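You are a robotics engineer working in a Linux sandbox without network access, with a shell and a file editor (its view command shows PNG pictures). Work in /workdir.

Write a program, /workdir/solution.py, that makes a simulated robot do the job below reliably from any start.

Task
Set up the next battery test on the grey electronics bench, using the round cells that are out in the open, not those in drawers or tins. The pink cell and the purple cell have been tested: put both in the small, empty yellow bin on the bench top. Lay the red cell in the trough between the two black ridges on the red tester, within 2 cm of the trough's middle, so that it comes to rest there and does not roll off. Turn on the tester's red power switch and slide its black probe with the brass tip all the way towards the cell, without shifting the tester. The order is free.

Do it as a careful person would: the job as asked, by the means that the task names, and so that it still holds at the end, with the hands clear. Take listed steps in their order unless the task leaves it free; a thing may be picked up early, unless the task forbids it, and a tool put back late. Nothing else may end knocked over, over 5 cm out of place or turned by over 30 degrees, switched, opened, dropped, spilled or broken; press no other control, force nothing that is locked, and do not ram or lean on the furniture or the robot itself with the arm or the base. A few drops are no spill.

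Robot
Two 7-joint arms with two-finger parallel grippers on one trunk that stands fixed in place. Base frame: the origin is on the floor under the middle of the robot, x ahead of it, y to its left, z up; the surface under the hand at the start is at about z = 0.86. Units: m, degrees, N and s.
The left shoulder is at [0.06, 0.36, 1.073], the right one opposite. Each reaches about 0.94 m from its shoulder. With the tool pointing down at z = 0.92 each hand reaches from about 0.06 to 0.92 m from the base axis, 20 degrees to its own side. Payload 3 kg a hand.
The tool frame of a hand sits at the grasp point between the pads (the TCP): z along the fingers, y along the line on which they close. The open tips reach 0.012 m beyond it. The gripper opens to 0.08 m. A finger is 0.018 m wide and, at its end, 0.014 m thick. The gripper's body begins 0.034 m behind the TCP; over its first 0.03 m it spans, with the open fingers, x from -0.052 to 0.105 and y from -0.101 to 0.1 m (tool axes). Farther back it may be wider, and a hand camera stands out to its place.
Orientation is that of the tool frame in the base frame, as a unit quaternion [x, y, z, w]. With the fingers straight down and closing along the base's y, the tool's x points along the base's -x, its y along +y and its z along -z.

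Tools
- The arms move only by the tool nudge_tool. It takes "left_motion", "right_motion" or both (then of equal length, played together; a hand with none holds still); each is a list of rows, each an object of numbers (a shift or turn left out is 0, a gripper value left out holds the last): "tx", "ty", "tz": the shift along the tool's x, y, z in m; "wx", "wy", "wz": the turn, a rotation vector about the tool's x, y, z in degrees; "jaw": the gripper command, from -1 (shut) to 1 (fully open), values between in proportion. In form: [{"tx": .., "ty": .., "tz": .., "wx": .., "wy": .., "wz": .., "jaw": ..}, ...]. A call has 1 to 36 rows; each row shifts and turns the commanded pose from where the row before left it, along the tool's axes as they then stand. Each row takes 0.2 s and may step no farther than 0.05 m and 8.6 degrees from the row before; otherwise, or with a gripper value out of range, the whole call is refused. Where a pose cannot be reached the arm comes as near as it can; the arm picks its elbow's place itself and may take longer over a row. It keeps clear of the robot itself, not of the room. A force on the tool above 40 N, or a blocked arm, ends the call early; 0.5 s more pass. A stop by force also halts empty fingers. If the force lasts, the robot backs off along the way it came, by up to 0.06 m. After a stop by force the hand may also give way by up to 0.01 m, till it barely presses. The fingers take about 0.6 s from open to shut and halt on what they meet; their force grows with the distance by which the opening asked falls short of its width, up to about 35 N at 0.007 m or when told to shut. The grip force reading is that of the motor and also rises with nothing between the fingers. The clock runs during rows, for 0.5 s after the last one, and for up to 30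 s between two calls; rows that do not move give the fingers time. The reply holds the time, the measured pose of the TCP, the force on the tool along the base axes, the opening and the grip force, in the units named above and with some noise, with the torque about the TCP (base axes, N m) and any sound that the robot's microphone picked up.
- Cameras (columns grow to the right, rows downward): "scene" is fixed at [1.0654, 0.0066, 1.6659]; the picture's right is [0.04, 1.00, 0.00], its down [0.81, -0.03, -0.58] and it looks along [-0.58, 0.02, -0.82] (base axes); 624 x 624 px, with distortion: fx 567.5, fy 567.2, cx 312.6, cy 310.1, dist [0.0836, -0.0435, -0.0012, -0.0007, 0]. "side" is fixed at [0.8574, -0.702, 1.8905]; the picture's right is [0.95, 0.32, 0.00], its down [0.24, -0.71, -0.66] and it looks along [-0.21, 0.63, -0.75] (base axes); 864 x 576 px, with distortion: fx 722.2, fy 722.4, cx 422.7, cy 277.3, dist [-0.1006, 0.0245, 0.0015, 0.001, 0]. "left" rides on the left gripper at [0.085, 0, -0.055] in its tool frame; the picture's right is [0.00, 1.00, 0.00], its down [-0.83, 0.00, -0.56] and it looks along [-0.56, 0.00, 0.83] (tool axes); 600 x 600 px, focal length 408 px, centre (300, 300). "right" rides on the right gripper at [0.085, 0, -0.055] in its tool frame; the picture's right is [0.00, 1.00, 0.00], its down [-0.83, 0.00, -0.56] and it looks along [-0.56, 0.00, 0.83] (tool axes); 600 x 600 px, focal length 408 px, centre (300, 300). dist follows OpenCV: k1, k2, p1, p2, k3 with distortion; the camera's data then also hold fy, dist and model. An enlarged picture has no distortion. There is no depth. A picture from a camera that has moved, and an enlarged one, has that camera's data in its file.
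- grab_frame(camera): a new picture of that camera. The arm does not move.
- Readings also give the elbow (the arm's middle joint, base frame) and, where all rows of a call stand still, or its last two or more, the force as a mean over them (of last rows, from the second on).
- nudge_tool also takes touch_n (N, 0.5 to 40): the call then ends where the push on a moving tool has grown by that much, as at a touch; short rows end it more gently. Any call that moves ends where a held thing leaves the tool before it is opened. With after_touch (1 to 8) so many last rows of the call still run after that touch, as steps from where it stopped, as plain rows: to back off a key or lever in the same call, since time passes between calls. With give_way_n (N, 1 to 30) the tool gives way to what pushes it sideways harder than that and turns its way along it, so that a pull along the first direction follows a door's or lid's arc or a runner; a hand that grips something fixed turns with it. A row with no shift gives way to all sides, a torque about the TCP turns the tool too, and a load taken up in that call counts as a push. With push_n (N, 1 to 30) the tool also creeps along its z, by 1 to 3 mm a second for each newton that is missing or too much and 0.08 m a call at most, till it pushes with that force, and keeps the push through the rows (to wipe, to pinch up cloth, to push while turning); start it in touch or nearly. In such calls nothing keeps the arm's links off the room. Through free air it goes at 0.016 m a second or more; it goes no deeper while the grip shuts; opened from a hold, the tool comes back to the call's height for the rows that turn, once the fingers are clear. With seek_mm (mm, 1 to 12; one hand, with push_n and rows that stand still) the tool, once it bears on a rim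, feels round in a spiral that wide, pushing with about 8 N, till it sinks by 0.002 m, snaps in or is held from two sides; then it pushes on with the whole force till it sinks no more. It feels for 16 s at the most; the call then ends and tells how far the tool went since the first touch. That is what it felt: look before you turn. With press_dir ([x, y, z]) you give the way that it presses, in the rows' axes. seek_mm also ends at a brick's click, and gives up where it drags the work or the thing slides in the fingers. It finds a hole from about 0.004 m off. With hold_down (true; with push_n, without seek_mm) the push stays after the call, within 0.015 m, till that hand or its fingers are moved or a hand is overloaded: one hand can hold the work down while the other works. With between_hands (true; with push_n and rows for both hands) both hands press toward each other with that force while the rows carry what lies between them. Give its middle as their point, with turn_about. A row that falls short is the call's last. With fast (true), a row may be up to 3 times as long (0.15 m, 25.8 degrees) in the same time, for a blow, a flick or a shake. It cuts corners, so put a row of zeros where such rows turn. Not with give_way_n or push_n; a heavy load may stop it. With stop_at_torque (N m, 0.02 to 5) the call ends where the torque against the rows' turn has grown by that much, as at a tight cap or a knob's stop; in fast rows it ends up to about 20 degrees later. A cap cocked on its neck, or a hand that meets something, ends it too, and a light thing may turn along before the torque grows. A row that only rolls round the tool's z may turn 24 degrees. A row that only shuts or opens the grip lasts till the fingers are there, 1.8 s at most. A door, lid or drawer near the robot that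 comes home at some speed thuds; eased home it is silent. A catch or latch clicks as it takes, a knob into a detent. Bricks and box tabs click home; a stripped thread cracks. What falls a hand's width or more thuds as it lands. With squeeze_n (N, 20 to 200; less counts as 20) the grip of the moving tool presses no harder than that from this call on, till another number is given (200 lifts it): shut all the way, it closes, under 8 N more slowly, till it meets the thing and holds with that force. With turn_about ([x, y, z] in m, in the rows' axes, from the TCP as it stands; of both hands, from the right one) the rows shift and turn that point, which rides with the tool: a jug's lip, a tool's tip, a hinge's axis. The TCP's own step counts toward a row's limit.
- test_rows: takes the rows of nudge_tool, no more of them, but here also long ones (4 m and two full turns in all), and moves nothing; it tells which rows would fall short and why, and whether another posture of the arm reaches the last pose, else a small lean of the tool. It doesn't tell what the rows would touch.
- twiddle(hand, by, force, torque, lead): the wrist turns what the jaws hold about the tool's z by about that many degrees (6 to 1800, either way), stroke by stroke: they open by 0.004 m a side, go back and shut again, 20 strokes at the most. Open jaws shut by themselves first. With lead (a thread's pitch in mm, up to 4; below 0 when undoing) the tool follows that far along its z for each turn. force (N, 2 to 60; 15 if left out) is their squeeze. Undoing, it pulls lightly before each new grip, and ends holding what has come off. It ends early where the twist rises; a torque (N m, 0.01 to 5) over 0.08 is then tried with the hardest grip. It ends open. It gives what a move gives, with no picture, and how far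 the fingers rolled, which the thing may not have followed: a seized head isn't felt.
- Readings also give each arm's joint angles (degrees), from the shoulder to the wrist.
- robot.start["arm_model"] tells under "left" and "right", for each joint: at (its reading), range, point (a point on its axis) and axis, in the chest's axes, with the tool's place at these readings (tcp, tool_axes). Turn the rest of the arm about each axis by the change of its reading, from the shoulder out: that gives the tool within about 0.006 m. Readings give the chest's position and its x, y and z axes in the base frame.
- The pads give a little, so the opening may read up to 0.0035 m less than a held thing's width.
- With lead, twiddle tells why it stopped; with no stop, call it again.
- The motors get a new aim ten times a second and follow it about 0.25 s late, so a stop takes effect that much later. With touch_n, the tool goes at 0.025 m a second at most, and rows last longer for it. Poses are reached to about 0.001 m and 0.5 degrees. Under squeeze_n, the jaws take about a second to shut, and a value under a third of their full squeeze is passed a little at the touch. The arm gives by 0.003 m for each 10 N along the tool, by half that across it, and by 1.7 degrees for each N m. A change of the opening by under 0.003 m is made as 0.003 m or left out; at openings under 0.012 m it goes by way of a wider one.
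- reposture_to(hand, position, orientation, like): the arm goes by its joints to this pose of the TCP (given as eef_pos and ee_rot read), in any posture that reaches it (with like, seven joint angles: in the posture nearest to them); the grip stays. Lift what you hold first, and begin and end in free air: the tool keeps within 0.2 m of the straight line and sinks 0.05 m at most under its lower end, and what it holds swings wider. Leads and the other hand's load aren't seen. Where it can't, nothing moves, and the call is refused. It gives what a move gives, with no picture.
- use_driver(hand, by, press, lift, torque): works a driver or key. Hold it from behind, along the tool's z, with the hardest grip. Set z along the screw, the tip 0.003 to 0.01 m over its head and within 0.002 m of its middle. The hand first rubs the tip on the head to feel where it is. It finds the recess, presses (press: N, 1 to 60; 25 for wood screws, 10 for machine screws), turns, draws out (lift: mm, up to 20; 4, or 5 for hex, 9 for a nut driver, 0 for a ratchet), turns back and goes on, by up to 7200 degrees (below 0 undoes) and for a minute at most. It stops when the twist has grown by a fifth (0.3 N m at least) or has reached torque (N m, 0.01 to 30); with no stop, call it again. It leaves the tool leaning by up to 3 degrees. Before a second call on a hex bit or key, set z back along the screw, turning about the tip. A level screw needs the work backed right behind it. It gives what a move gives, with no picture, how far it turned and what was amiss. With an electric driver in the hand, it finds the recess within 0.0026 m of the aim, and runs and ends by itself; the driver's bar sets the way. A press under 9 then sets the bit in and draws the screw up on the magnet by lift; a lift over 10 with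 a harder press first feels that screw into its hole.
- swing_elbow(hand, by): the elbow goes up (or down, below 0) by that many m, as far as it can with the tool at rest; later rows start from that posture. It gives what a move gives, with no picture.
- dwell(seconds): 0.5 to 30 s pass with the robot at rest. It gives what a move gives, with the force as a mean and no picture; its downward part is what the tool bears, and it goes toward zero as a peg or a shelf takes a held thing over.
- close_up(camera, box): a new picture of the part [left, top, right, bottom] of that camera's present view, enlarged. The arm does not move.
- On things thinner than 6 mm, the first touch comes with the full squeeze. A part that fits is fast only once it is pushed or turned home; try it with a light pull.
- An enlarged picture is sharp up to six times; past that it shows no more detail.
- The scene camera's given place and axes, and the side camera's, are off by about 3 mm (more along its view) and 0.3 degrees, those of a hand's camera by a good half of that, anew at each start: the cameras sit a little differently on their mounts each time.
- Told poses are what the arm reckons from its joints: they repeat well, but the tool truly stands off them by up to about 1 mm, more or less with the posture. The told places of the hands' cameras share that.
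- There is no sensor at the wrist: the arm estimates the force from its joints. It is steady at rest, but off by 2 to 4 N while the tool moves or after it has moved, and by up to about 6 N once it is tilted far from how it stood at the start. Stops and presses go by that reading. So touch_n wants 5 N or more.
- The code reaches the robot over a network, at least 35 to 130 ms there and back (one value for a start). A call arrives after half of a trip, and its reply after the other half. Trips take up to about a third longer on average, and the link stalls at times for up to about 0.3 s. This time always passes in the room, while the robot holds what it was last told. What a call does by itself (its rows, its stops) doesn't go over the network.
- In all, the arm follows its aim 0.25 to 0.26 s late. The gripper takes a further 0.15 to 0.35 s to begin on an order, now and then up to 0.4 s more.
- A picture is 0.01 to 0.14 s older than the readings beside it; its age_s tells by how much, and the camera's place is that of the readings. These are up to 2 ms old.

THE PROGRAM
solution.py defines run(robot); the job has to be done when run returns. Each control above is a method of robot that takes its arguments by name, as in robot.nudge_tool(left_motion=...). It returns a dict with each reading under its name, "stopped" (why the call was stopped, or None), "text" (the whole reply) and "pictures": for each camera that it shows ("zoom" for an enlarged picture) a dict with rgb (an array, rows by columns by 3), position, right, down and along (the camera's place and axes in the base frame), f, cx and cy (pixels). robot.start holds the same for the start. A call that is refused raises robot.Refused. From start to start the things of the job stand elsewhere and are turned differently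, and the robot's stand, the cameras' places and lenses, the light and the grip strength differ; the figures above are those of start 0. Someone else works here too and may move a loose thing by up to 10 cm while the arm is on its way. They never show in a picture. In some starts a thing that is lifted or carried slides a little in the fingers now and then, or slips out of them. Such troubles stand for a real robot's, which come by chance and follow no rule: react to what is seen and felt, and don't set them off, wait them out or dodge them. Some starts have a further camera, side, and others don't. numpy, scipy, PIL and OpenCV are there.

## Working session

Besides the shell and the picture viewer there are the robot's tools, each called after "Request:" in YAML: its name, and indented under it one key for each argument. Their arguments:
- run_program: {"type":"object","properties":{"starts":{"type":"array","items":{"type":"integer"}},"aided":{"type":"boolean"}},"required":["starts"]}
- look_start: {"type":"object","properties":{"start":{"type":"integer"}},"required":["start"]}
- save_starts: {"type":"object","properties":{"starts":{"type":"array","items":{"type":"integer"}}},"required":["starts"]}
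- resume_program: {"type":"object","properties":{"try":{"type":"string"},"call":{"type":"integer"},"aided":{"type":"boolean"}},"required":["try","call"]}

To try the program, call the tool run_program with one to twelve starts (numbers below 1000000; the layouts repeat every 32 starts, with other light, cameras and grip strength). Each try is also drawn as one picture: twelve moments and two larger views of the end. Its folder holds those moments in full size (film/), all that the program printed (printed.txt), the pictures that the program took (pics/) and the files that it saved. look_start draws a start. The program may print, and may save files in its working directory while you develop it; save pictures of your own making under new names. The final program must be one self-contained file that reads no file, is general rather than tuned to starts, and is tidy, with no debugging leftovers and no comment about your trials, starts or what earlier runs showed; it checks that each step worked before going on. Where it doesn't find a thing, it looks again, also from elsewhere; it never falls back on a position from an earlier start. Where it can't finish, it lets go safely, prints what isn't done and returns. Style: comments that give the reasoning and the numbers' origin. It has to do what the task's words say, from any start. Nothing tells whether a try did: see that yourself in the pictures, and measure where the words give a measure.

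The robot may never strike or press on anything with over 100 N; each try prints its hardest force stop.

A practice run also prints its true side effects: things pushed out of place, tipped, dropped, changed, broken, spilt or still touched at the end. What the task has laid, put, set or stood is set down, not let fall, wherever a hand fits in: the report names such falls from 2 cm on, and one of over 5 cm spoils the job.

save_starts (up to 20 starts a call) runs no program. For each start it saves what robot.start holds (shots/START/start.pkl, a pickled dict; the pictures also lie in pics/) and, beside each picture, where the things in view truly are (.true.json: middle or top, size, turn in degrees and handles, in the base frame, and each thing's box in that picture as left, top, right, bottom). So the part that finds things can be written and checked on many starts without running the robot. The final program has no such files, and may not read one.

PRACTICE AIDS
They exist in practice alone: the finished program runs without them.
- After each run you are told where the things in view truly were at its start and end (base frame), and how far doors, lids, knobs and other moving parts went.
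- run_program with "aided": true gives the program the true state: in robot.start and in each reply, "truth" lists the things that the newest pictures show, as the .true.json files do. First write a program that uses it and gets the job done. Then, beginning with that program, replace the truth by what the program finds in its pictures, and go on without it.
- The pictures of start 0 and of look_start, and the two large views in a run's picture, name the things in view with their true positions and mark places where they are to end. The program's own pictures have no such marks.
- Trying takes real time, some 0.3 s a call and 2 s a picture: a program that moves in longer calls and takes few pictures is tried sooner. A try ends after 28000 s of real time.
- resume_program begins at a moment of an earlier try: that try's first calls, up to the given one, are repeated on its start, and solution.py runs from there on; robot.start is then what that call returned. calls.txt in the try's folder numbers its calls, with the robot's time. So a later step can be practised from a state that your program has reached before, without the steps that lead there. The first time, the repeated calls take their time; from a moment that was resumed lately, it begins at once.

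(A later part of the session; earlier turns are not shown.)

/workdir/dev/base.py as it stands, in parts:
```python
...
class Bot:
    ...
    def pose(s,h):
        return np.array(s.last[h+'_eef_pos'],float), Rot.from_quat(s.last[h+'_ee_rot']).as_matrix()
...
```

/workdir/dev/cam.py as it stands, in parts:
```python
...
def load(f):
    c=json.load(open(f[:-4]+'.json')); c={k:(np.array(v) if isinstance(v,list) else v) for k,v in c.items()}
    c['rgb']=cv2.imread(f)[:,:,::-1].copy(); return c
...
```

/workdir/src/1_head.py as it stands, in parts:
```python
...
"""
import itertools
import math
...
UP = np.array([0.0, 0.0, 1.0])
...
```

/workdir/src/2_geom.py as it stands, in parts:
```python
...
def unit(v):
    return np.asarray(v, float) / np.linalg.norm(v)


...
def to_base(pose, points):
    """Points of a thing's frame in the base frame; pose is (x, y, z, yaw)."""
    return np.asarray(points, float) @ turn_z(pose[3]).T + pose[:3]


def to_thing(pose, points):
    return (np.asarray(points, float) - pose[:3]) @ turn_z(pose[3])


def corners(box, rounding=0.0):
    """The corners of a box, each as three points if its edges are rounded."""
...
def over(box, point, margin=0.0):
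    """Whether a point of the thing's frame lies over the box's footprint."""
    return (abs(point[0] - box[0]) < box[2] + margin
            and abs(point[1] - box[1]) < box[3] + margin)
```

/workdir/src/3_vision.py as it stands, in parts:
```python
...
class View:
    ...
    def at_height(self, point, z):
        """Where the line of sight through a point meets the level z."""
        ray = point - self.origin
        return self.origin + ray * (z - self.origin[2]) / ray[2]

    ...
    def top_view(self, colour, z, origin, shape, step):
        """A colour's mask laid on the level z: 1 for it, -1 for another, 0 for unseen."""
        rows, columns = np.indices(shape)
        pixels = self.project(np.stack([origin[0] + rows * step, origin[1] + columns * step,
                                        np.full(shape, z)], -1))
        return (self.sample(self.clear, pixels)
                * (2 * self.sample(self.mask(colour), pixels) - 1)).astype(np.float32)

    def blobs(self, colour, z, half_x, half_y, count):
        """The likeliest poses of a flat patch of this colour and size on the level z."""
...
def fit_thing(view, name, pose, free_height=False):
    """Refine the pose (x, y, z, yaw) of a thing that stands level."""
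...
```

View /workdir/dev/a.png

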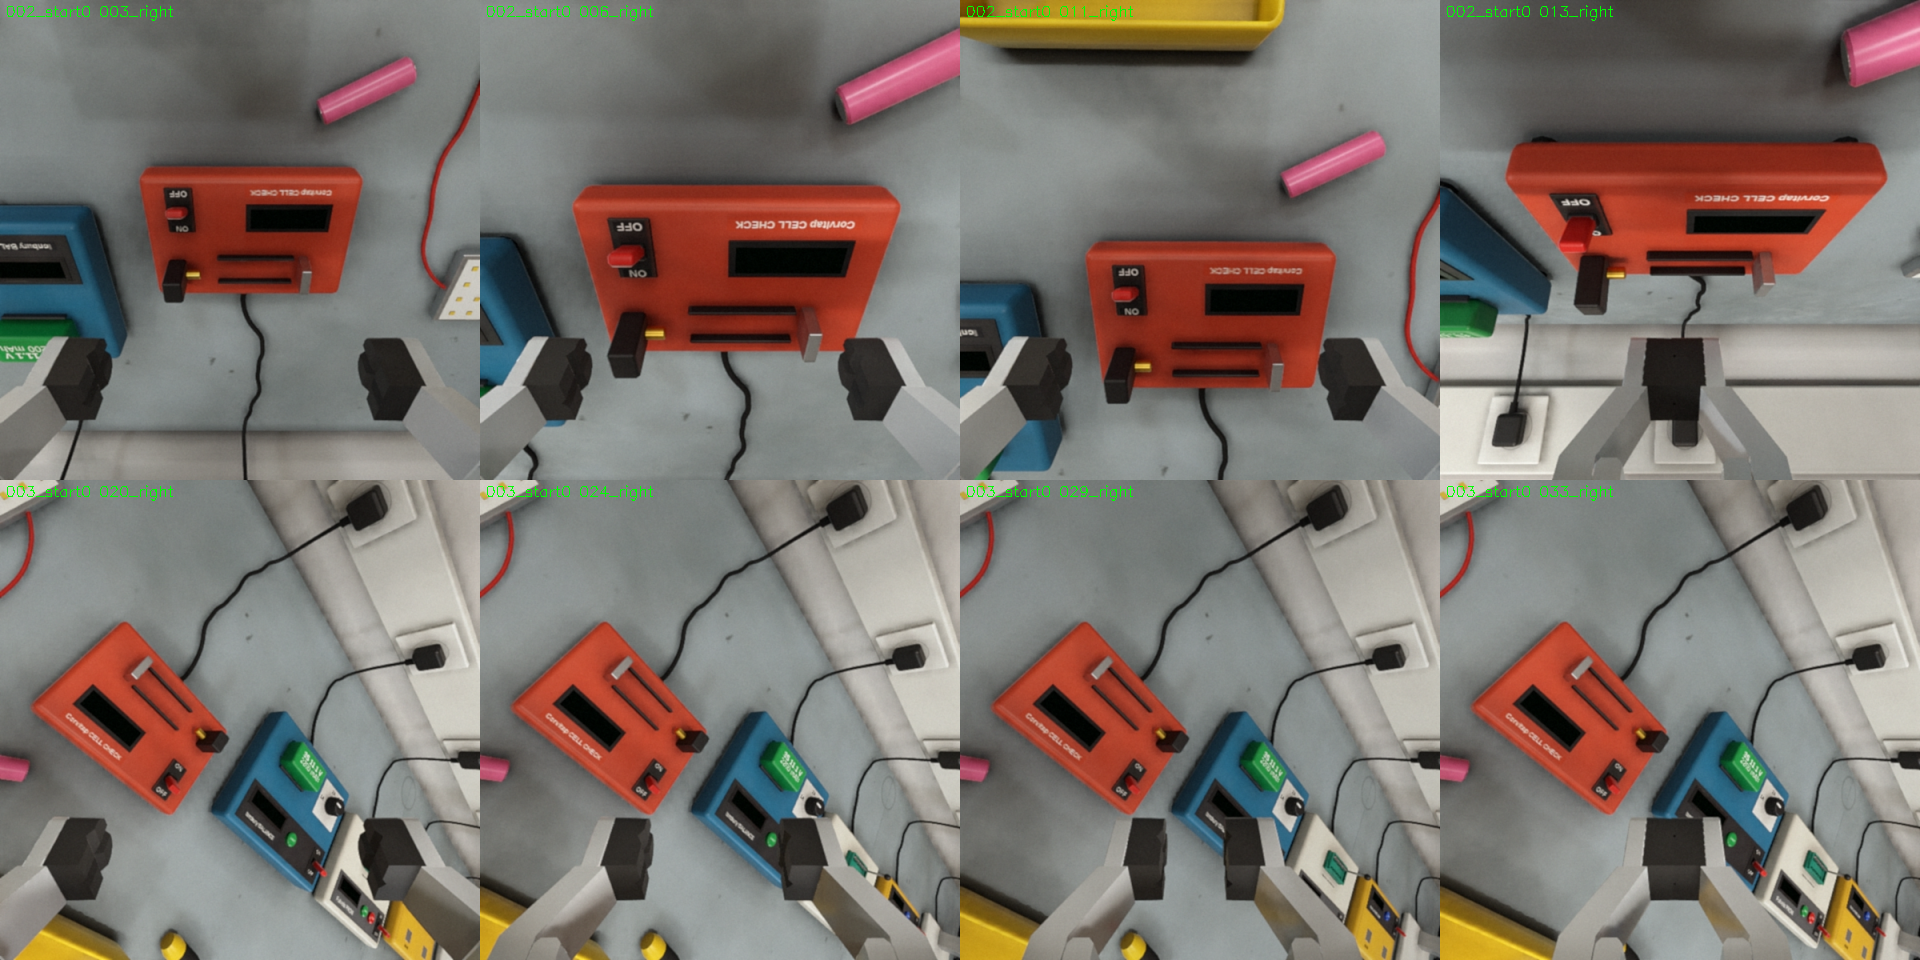

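```bash
cd /workdir && cat > src/4_hand.py <<'E'


# ----------------------------------------------------------- the hand and the arm
SIDES = {"left": 1, "right": -1}
SHOULDER = np.array([0.06, 0.36, 1.073])    # the left one
CAMERA = np.array([0.085, 0.0, -0.055])     # in the tool frame
CAMERA_SLANT = math.asin(0.56)              # between its view and the fingers
FULL_OPENING = 0.08
FINGER = 0.0145                             # its thickness at the tip
TIP_Z = 0.012


def prism(profile, half_y):
    """The eight corners of a solid with this four-cornered (x, z) profile."""
    return np.array([(x, y, z) for x, z in profile for y in (-half_y, half_y)])


# Convex parts in the tool frame, from the task's figures and the hand's pictures.
HAND = [
    prism([(-0.020, -0.034), (0.020, -0.034), (-0.031, -0.110), (0.031, -0.110)], 0.102),   # body
    prism([(-0.052, -0.045), (-0.020, -0.045), (-0.052, -0.082), (-0.020, -0.082)], 0.017),  # box on it
    prism([(0.075, -0.062), (0.098, -0.049), (0.090, -0.084), (0.112, -0.070)], 0.016),     # camera
    prism([(0.020, -0.082), (0.075, -0.062), (0.020, -0.100), (0.090, -0.084)], 0.016),     # its bracket
]
# The outline of an open finger's dark pad as the hand's camera sees it.
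PAD = 0.001 * np.array([(9, 48.8, 9), (9, 38.8, 9), (6, 38.6, 9), (3, 40, 9), (0, 39, 9.8),
                        (-4, 38.9, 8.7), (-9, 40.4, 5.8), (-9, 42.1, 3.4), (-9, 40.2, 1),
                        (-9, 40.3, -5.2), (-9, 48.6, -5.3), (9, 48.1, -5.8), (9, 49.1, -5.8)])


def fingers(narrowest, widest):
    """The room that the fingers take between two openings: chamfered tips and tapered shanks."""
    levels = [(0.006, FINGER, TIP_Z), (0.009, FINGER + 0.001, 0.009),
              (0.0105, 0.026, -0.023), (0.0105, 0.026, -0.034)]     # half width, thickness, z
    return [np.array([(x, side * y, z) for half, thickness, z in pair for x in (-half, half)
                      for y in (narrowest / 2, widest / 2 + thickness)])
            for side in (-1, 1) for pair in zip(levels, levels[1:])]


def surface(solid, spacing=0.004):
    """Points all over an eight-cornered solid, closer together than the bin's wall with its margins."""
    cube = solid.reshape(2, 2, 2, 3)
    counts = [int(np.linalg.norm(np.diff(cube, axis=i), axis=-1).max() / spacing) + 2 for i in range(3)]
    weights = [np.linspace((1, 0), (0, 1), count) for count in counts]
    outer = np.ones(counts, bool)
    outer[1:-1, 1:-1, 1:-1] = False
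    return np.einsum("ia,jb,kc,abcd->ijkd", *weights, cube)[outer]


@functools.lru_cache(maxsize=None)
def hand_points(narrowest, widest):
    points = np.vstack([surface(part) for part in HAND + fingers(narrowest, widest)])
    return points[points[:, 2] > -0.085]        # the rest stays above all that is on the bench


def attitude(axis, heading, tilt=0.0, pitch=0.0):
    """The tool's axes, fingers down, that lay an axis of the tool frame along a heading.

    tilt rolls the hand about that axis and pitch dips the axis."""
    across = unit(np.cross(UP, axis))
    return (Rotation.from_euler("ZYX", [heading, pitch, math.pi + tilt]).as_matrix()
            @ np.array([axis, across, np.cross(axis, across)]))


def leaning(lean):
    """The axis that is level when the hand leans; the camera rises with a positive lean."""
    return np.array([math.cos(lean), 0.0, math.sin(lean)])


def posture(side, position, axes):
    """The distance from shoulder to wrist and the last joint's angle, about, at a pose.

    By the arm model the last joint stands 0.207 m behind the TCP and 0.088 m
    off the wrist's centre, which lies on the side of the shoulder."""
    x, _, z = axes.T
    to_shoulder = SHOULDER * (1, SIDES[side], 1) - (position - 0.207 * z)
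    offset = unit(to_shoulder - z * (to_shoulder @ z))
    roll = -SIDES[side] * math.degrees(math.atan2(-offset @ axes[:, 1] * -1 * -1, offset @ x))
    return np.linalg.norm(to_shoulder - 0.088 * offset), (roll + 225) % 360 - 225


def strain(side, position, axes):
    """A cost for nearing the arm's limits; infinite beyond them.

    The arm is straight at 0.719 m, and the last joint turns 164 degrees to
    either side of -45; 25 are kept for the error of the estimate."""
    reach, roll = posture(side, position, axes)
    if reach > 0.712 or abs(roll + 45) > 139:
        return math.inf
    return (max(reach - 0.665, 0) / 0.03) ** 2 + (max(abs(roll + 45) - 95, 0) / 35) ** 2
E
python3 - <<'E'
import re
s=open('/workdir/src/4_hand.py').read()
s=s.replace('''    x, _, z = axes.T
''','''    x, y, z = axes.T
''').replace('''    roll = -SIDES[side] * math.degrees(math.atan2(-offset @ axes[:, 1] * -1 * -1, offset @ x))
''','''    roll = SIDES[side] * math.degrees(math.atan2(offset @ y, offset @ x))
''')
open('/workdir/src/4_hand.py','w').write(s)
s=open('/workdir/src/1_head.py').read()
s=s.replace('import itertools','import functools\nimport itertools')
open('/workdir/src/1_head.py','w').write(s)
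E
cat > dev/load.py <<'E'
import sys,time,glob; sys.path.insert(0,'/workdir/dev')
exec(''.join(open(f).read() for f in sorted(glob.glob('/workdir/src/*.py'))))
np.set_printoptions(precision=4,suppress=True,linewidth=200)
E
python3 - <<'E'
exec(open('/workdir/dev/load.py').read())
for side,p,q,j in (('left',[0.8129, 0.0394, 0.9075],[0.701, 0.663, -0.099, 0.242],-85.6),('right',[0.6891, -0.1497, 1.0304],[0.699, -0.693, -0.099, -0.146],-87.6),('left',[0.5951, 0.2966, 1.2073],[0,1,0,0],6.6),('right',[0.5241, -0.2722, 1.1687],[0,1,0,0],9.6)):
    print(side,posture(side,np.array(p),Rotation.from_quat(q).as_matrix()),j)
print(hand_points(0.018,0.036).shape)
print(Rotation.from_matrix(attitude(leaning(math.radians(-28)),math.pi/2,math.radians(-12))).as_quat())
E
```

```text
left (np.float64(0.6658408305058584), -79.4502060791367) -85.6
right (np.float64(0.5617833092975681), -74.70863207650407) -87.6
left (np.float64(0.5654599243757903), 6.757047500633917) 6.6
right (np.float64(0.48922232517421566), 10.712800888454439) 9.6
(5314, 3)
[ 0.7002  0.6645 -0.0984  0.2418]
```

```bash
cd /workdir && cat > src/5_bench.py <<'E'


# ------------------------------------------------------ what is known of the bench
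BIN_SOLIDS = [BIN[:5] + (BIN_FLOOR,)] + [
    box for side in (-1, 1) for box in (
        (side * (BIN[2] - BIN_WALL / 2), 0, BIN_WALL / 2) + BIN[3:],
        (0, side * (BIN[3] - BIN_WALL / 2), BIN[2], BIN_WALL / 2) + BIN[4:])]
BIN_MOUTH = corners((0, 0, BIN[2] - BIN_WALL, BIN[3] - BIN_WALL, BIN[5], BIN[5]))
CELL = (0, 0, CELL_HALF + 0.001, CELL_R, -CELL_R, CELL_R)       # with its button, about its middle
# A right fit has about 0.9, the tester with its many small parts 0.7; wrong ones have 0.5 at most.
GOOD_FIT = {"bin": 0.72, "tester": 0.52, "pink": 0.68, "purple": 0.68, "red": 0.68}
MAP_ORIGIN, MAP_SHAPE, MAP_STEP = np.array([0.35, -0.55]), (750, 1100), 0.001


def disc(radius):
    return cv2.getStructuringElement(cv2.MORPH_ELLIPSE, (2 * round(radius / MAP_STEP) + 1,) * 2)


class Bench:
    """The things' poses as last seen, and the clutter between them."""

    def __init__(self):
        self.z = BENCH_Z
        self.things = {}
        self.clutter = np.zeros(MAP_SHAPE, np.float32)      # heights over the bench

    def support(self, point):
        """What lies under a point: the bin, the tester or the bare bench."""
        for name, box in (("bin", BIN), ("tester", BODY)):
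            if name in self.things and over(box, to_thing(self.things[name], point), -0.005):
                return name
        return "bench"

    def settle(self, view, point):
        """Where the line of sight through a point meets a cell that lies on something."""
        for name, height in (("bin", BIN_FLOOR), ("tester", DECK), ("bench", 0)):
            there = view.at_height(point, self.z + height + CELL_R)
            if self.support(there) == name:
                break
        return there

    def guesses(self, view, name):
        if name in CELLS:
            return [np.append(self.settle(view, blob[:3]), blob[3])
                    for blob in view.blobs(name, self.z + CELL_R, CELL_HALF, CELL_R, 3)]
        box = BIN if name == "bin" else BODY
        # A blob's yaw is that of its long side, which is the thing's y. Seen from
        # the side the bin may look square, and the tester may face either way.
        turns = (0, 1) if name == "bin" else (-1, 1)
        return [np.array([blob[0], blob[1], self.z, blob[3] + turn * math.pi / 2])
                for blob in view.blobs(name, self.z + box[5] / 2, box[3] + 0.005, box[2] + 0.005, 2)
                for turn in turns]

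    def refine(self, view, name, pose):
        """Fit a thing, leaving out what the bin's walls may hide of it."""
        if name != "bin" and "bin" in self.things:
            inside = name in CELLS and self.support(pose[:3]) == "bin"
            walls = to_base(self.things["bin"], BIN_MOUTH if inside else BIN_POINTS)
            view = view.through(walls) if inside else view.behind(walls)
        return fit_thing(view, name, pose)

    def find(self, view, name, last):
        """A thing's pose in this picture, or None. A part of it will do where it lay before."""
        if last is not None:
            found = self.refine(view, name, last)
            if (found.quality > GOOD_FIT[name] and found.seen > 0.45
                    and np.linalg.norm(found.values[:3] - last[:3]) < 0.006):
                return found.values
        fits = [self.refine(view, name, guess) for guess in self.guesses(view, name)]
        fits = [found for found in fits if found.quality > GOOD_FIT[name] and found.seen > 0.7]
        return max(fits, key=lambda found: found.quality * found.seen).values if fits else None

    def update(self, view, names, earlier=None):
        """Look for these things, the larger ones first; returns those that were found."""
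        seen = set()
        for name in (name for name in THINGS if name in names):
            pose = self.find(view, name, self.things.get(name, (earlier or {}).get(name)))
            if pose is not None:
                self.things[name] = pose
                seen.add(name)
        return seen

    def chart_clutter(self, view):
        """Note what else is coloured or black in a view from above: leads, tools, the floor."""
        for name, pose in self.things.items():
            for box in self.solids(name):
                view = view.behind(to_base(pose, corners(box)), border=3)
        chart = view.top_view("clutter", self.z + 0.002, MAP_ORIGIN, MAP_SHAPE, MAP_STEP)
        anything = (chart > 0).astype(np.uint8)
        bulky = cv2.morphologyEx(anything, cv2.MORPH_OPEN, disc(0.004))
        # The leads are 4 mm thick; the loose tools and parts stay under 25 mm.
        heights = np.maximum(0.004 * anything, 0.025 * bulky)
        self.clutter = np.where(view.covers(self.z, MAP_ORIGIN, MAP_SHAPE, MAP_STEP), heights, self.clutter)

    @staticmethod
    def solids(name):
        if name == "tester":
            return [BODY, DISPLAY, SWITCH_PLATE, LEVER_SWEEP, END_PLATE, PROBE, BRASS_TIP] + RIDGES
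        return BIN_SOLIDS if name == "bin" else [CELL]

    def heights(self, without=()):
        """The height map of all on the bench, except the things and parts that are to be touched."""
        heights = np.zeros(MAP_SHAPE, np.float32)
        tops = [to_base(pose, corners(box)[[1, 3, 7, 5]]) for name, pose in self.things.items()
                for box in self.solids(name) if name not in without and box not in without]
        for top in sorted(tops, key=lambda top: top[0, 2]):
            cells = np.round((top[:, :2] - MAP_ORIGIN) / MAP_STEP).astype(np.int32)
            cv2.fillConvexPoly(heights, cells[:, ::-1].copy(), float(top[0, 2] - self.z))
        return self.z + np.maximum(heights, self.clutter).astype(np.float32)

    def in_place(self, name):
        """Whether a cell lies where the task wants it."""
        if name not in self.things:
            return False
        pose = self.things[name]
        if name != "red":
            return self.support(pose[:3]) == "bin"
        if self.support(pose[:3]) != "tester":
            return False
        # The ridges leave the cell 4 mm to either side; along them the task allows 2 cm.
        across, along = to_thing(self.things["tester"], pose[:3])[:2] - TROUGH
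        return (abs(across) < 0.007 and abs(along) < 0.016
                and abs(math.cos(pose[3] - self.things["tester"][3])) < 0.2)
E
cat > src/6_plan.py <<'E'


# --------------------------------------------------------------------- planning
# A grip is the held cell's middle and axis in the tool frame, and its width
# between the pads. A plan is a pose of one hand with the opening that it needs.
Grip = namedtuple("Grip", "centre axis width")
Plan = namedtuple("Plan", "side position axes opening grip")

# Sight and arm together err by up to about 2 mm. More room than that is
# preferred: each margin comes with a cost, where 1 is a fair price for a plan.
MARGINS, MARGIN_COSTS = (0.008, 0.005, 0.003), np.array([0.0, 0.6, 2.0])
HEADROOM = 0.0015
HOVER = 0.075       # of the hand's lowest point: over the bin's rim and the probe
GRIP_DEPTH = 0.005  # of a cell's axis along the tool's z: the tips stay 2 mm over the bench


def cell_points(grip):
    across = unit(np.cross(UP, grip.axis))
    angles = np.radians(np.arange(0, 360, 30))[:, None, None]
    ring = CELL_R * (np.cos(angles) * across + np.sin(angles) * np.cross(grip.axis, across))
    return (grip.centre + ring + np.linspace(-CELL_HALF, CELL_HALF, 12)[:, None] * grip.axis).reshape(-1, 3)


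class Relief:
    """The bench's height map, widened by each of the margins."""

    def __init__(self, bench, without=()):
        heights = bench.heights(without)
        self.layers = np.dstack([cv2.dilate(heights, disc(margin)) for margin in MARGINS])
        self.z = bench.z

    def lifts(self, plan, holding):
        """For each margin, how far the hand must rise from its plan to pass over everything."""
        points = hand_points(plan.grip.width if plan.grip else 0.0, plan.opening)
        heights = points @ plan.axes[2] + plan.position[2]
        # Grey and white parts of up to 2 cm aren't charted: all but the fingers stay above them.
        least = self.z + 0.022 - heights[points[:, 2] < -0.034 + 1e-6].min()
        if holding:
            points = np.vstack([points, cell_points(plan.grip)])
        points = points @ plan.axes.T + plan.position
        cells = np.round((points[:, :2] - MAP_ORIGIN) / MAP_STEP).astype(int)
        rows, columns = np.clip(cells, 0, np.array(MAP_SHAPE) - 1).T
        return np.maximum((self.layers[rows, columns] - points[:, 2:]).max(0) + HEADROOM, max(least, 0))

    def ranked(self, options, fair_lift, most_lift, holding=False):
        """Yield (cost, plan) for the options that fit, cheapest first, each lifted as it needs.

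        An option is (cost, plan). Checking only adds to a cost, so an option is
        checked only when nothing cheaper is left."""
        queue = [(cost + strain(*plan[:3]), number, False, plan)
                 for number, (cost, plan) in enumerate(options)]
        heapq.heapify(queue)
        while queue and queue[0][0] < math.inf:
            cost, number, checked, plan = heapq.heappop(queue)
            if checked:
                yield cost, plan
                continue
            lifts = self.lifts(plan, holding)
            costs = np.where(lifts <= most_lift, MARGIN_COSTS + (lifts / fair_lift) ** 2, math.inf)
            plan = plan._replace(position=plan.position + lifts[costs.argmin()] * UP)
            if strain(*self.hover(plan)[:3]) < math.inf:
                heapq.heappush(queue, (cost + costs.min(), number, True, plan))

    def hover(self, plan):
        """The same plan, raised till the hand and a held cell are above all things."""
        rise = self.z + HOVER - plan.position[2] + hang(plan.axes)
        return plan._replace(position=plan.position + max(rise, 0.025) * UP)


def hang(axes):
    """How far the open hand, or a cell in it, reaches below the TCP."""
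    points = np.vstack(HAND + fingers(0, FULL_OPENING / 2) + [[(x, 0, 0.018) for x in (-0.035, 0.035)]])
    return -(points @ axes[2]).min()


def pick_options(cell):
    """Ways to take a cell: by its sides, or by its ends where a wall is in the way of the hand."""
    for side, heading in itertools.product(SIDES, (cell[3], cell[3] + math.pi)):
        grips = []
        for lean, offset in itertools.product((0, -8, -15, 10, 20, 30), (0, -0.008, 0.008, -0.016, 0.016)):
            axis = leaning(math.radians(lean))
            # The lower edge of a leaning tip comes nearer to the bench.
            grip = Grip(GRIP_DEPTH * UP + offset * axis - 0.008 * abs(axis[2]) * -UP, axis, 2 * CELL_R)
            cost = (lean / 25) ** 2 + (offset / 0.014) ** 2
            grips += [(cost + (tilt / 8) ** 2 + narrow, grip, tilt, opening)
                      for tilt in (0, -7, 7) for narrow, opening in ((0, 0.036), (0.7, 0.027))]
        by_ends = Grip(GRIP_DEPTH * UP, np.array([0.0, 1.0, 0.0]), 2 * CELL_HALF)
        grips += [(6 + (tilt / 20) ** 2, by_ends, tilt, 0.078) for tilt in range(-30, 31, 10)]
        for cost, grip, tilt, opening in grips:
            axes = attitude(grip.axis, heading, math.radians(tilt))
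            yield cost, Plan(side, cell[:3] - axes @ grip.centre, axes, opening, grip)


def place_options(side, grip, spots, tilts):
    """Ways to lay the held cell on one of the spots, each (cost, middle, heading).

    Pitching the cell lets a leaning hand stand more upright."""
    for cost, middle, heading in spots:
        for turn, tilt, pitch in itertools.product((0, math.pi), tilts, (0, -7, 7, -14, 14)):
            axes = attitude(grip.axis, heading + turn, math.radians(tilt), math.radians(pitch))
            # The pads let go with 4 mm to either side of the cell.
            yield (cost + (tilt / 25) ** 2 + (pitch / 10) ** 2,
                   Plan(side, middle - axes @ grip.centre, axes, grip.width + 0.009, grip))


def plan_place(bench, relief, goal, side, grip):
    """(cost, plan) for laying a cell in the "bin" or the "trough", or on the "bench" near goal.

    The hand is longer than the bin, and must tilt to reach the trough, so the
    cell is let go a little above its bed: that height is the plan's main cost."""
    if goal == "trough":
        pose, tilts = bench.things["tester"], range(-36, 37, 4)
        # The probe, once home, leaves the cell 3 mm short of the trough's middle... 
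        spots = [(abs(y) / 0.005, (TROUGH[0], y, DECK + CELL_R), math.pi / 2) for y in (0, -0.003, 0.003)]
    elif goal == "bin":
        pose, tilts = bench.things["bin"], (0, -7, 7, -14, 14)
        spots = [(0, (x, y, BIN_FLOOR + CELL_R), heading) for heading, xs, ys in (
            (0, (0,), (0, -0.02, 0.02, -0.038, 0.038)),
            (math.pi / 2, (0, -0.014, 0.014), (0, -0.028, 0.028))) for x in xs for y in ys]
    else:
        pose, tilts = np.array([goal[0], goal[1], bench.z, 0]), (0,)
        spots = [(math.hypot(x, y) / 0.1, (x, y, CELL_R), heading) for heading in (0, math.pi / 2)
                 for x, y in itertools.product(np.arange(-0.12, 0.13, 0.04), repeat=2)]
    spots = [(cost, to_base(pose, middle), pose[3] + heading) for cost, middle, heading in spots]
    options = place_options(side, grip, spots, tilts)
    return next(relief.ranked(options, 0.010, 0.019, holding=True), (math.inf, None))
E
```

```text
(no output)
```

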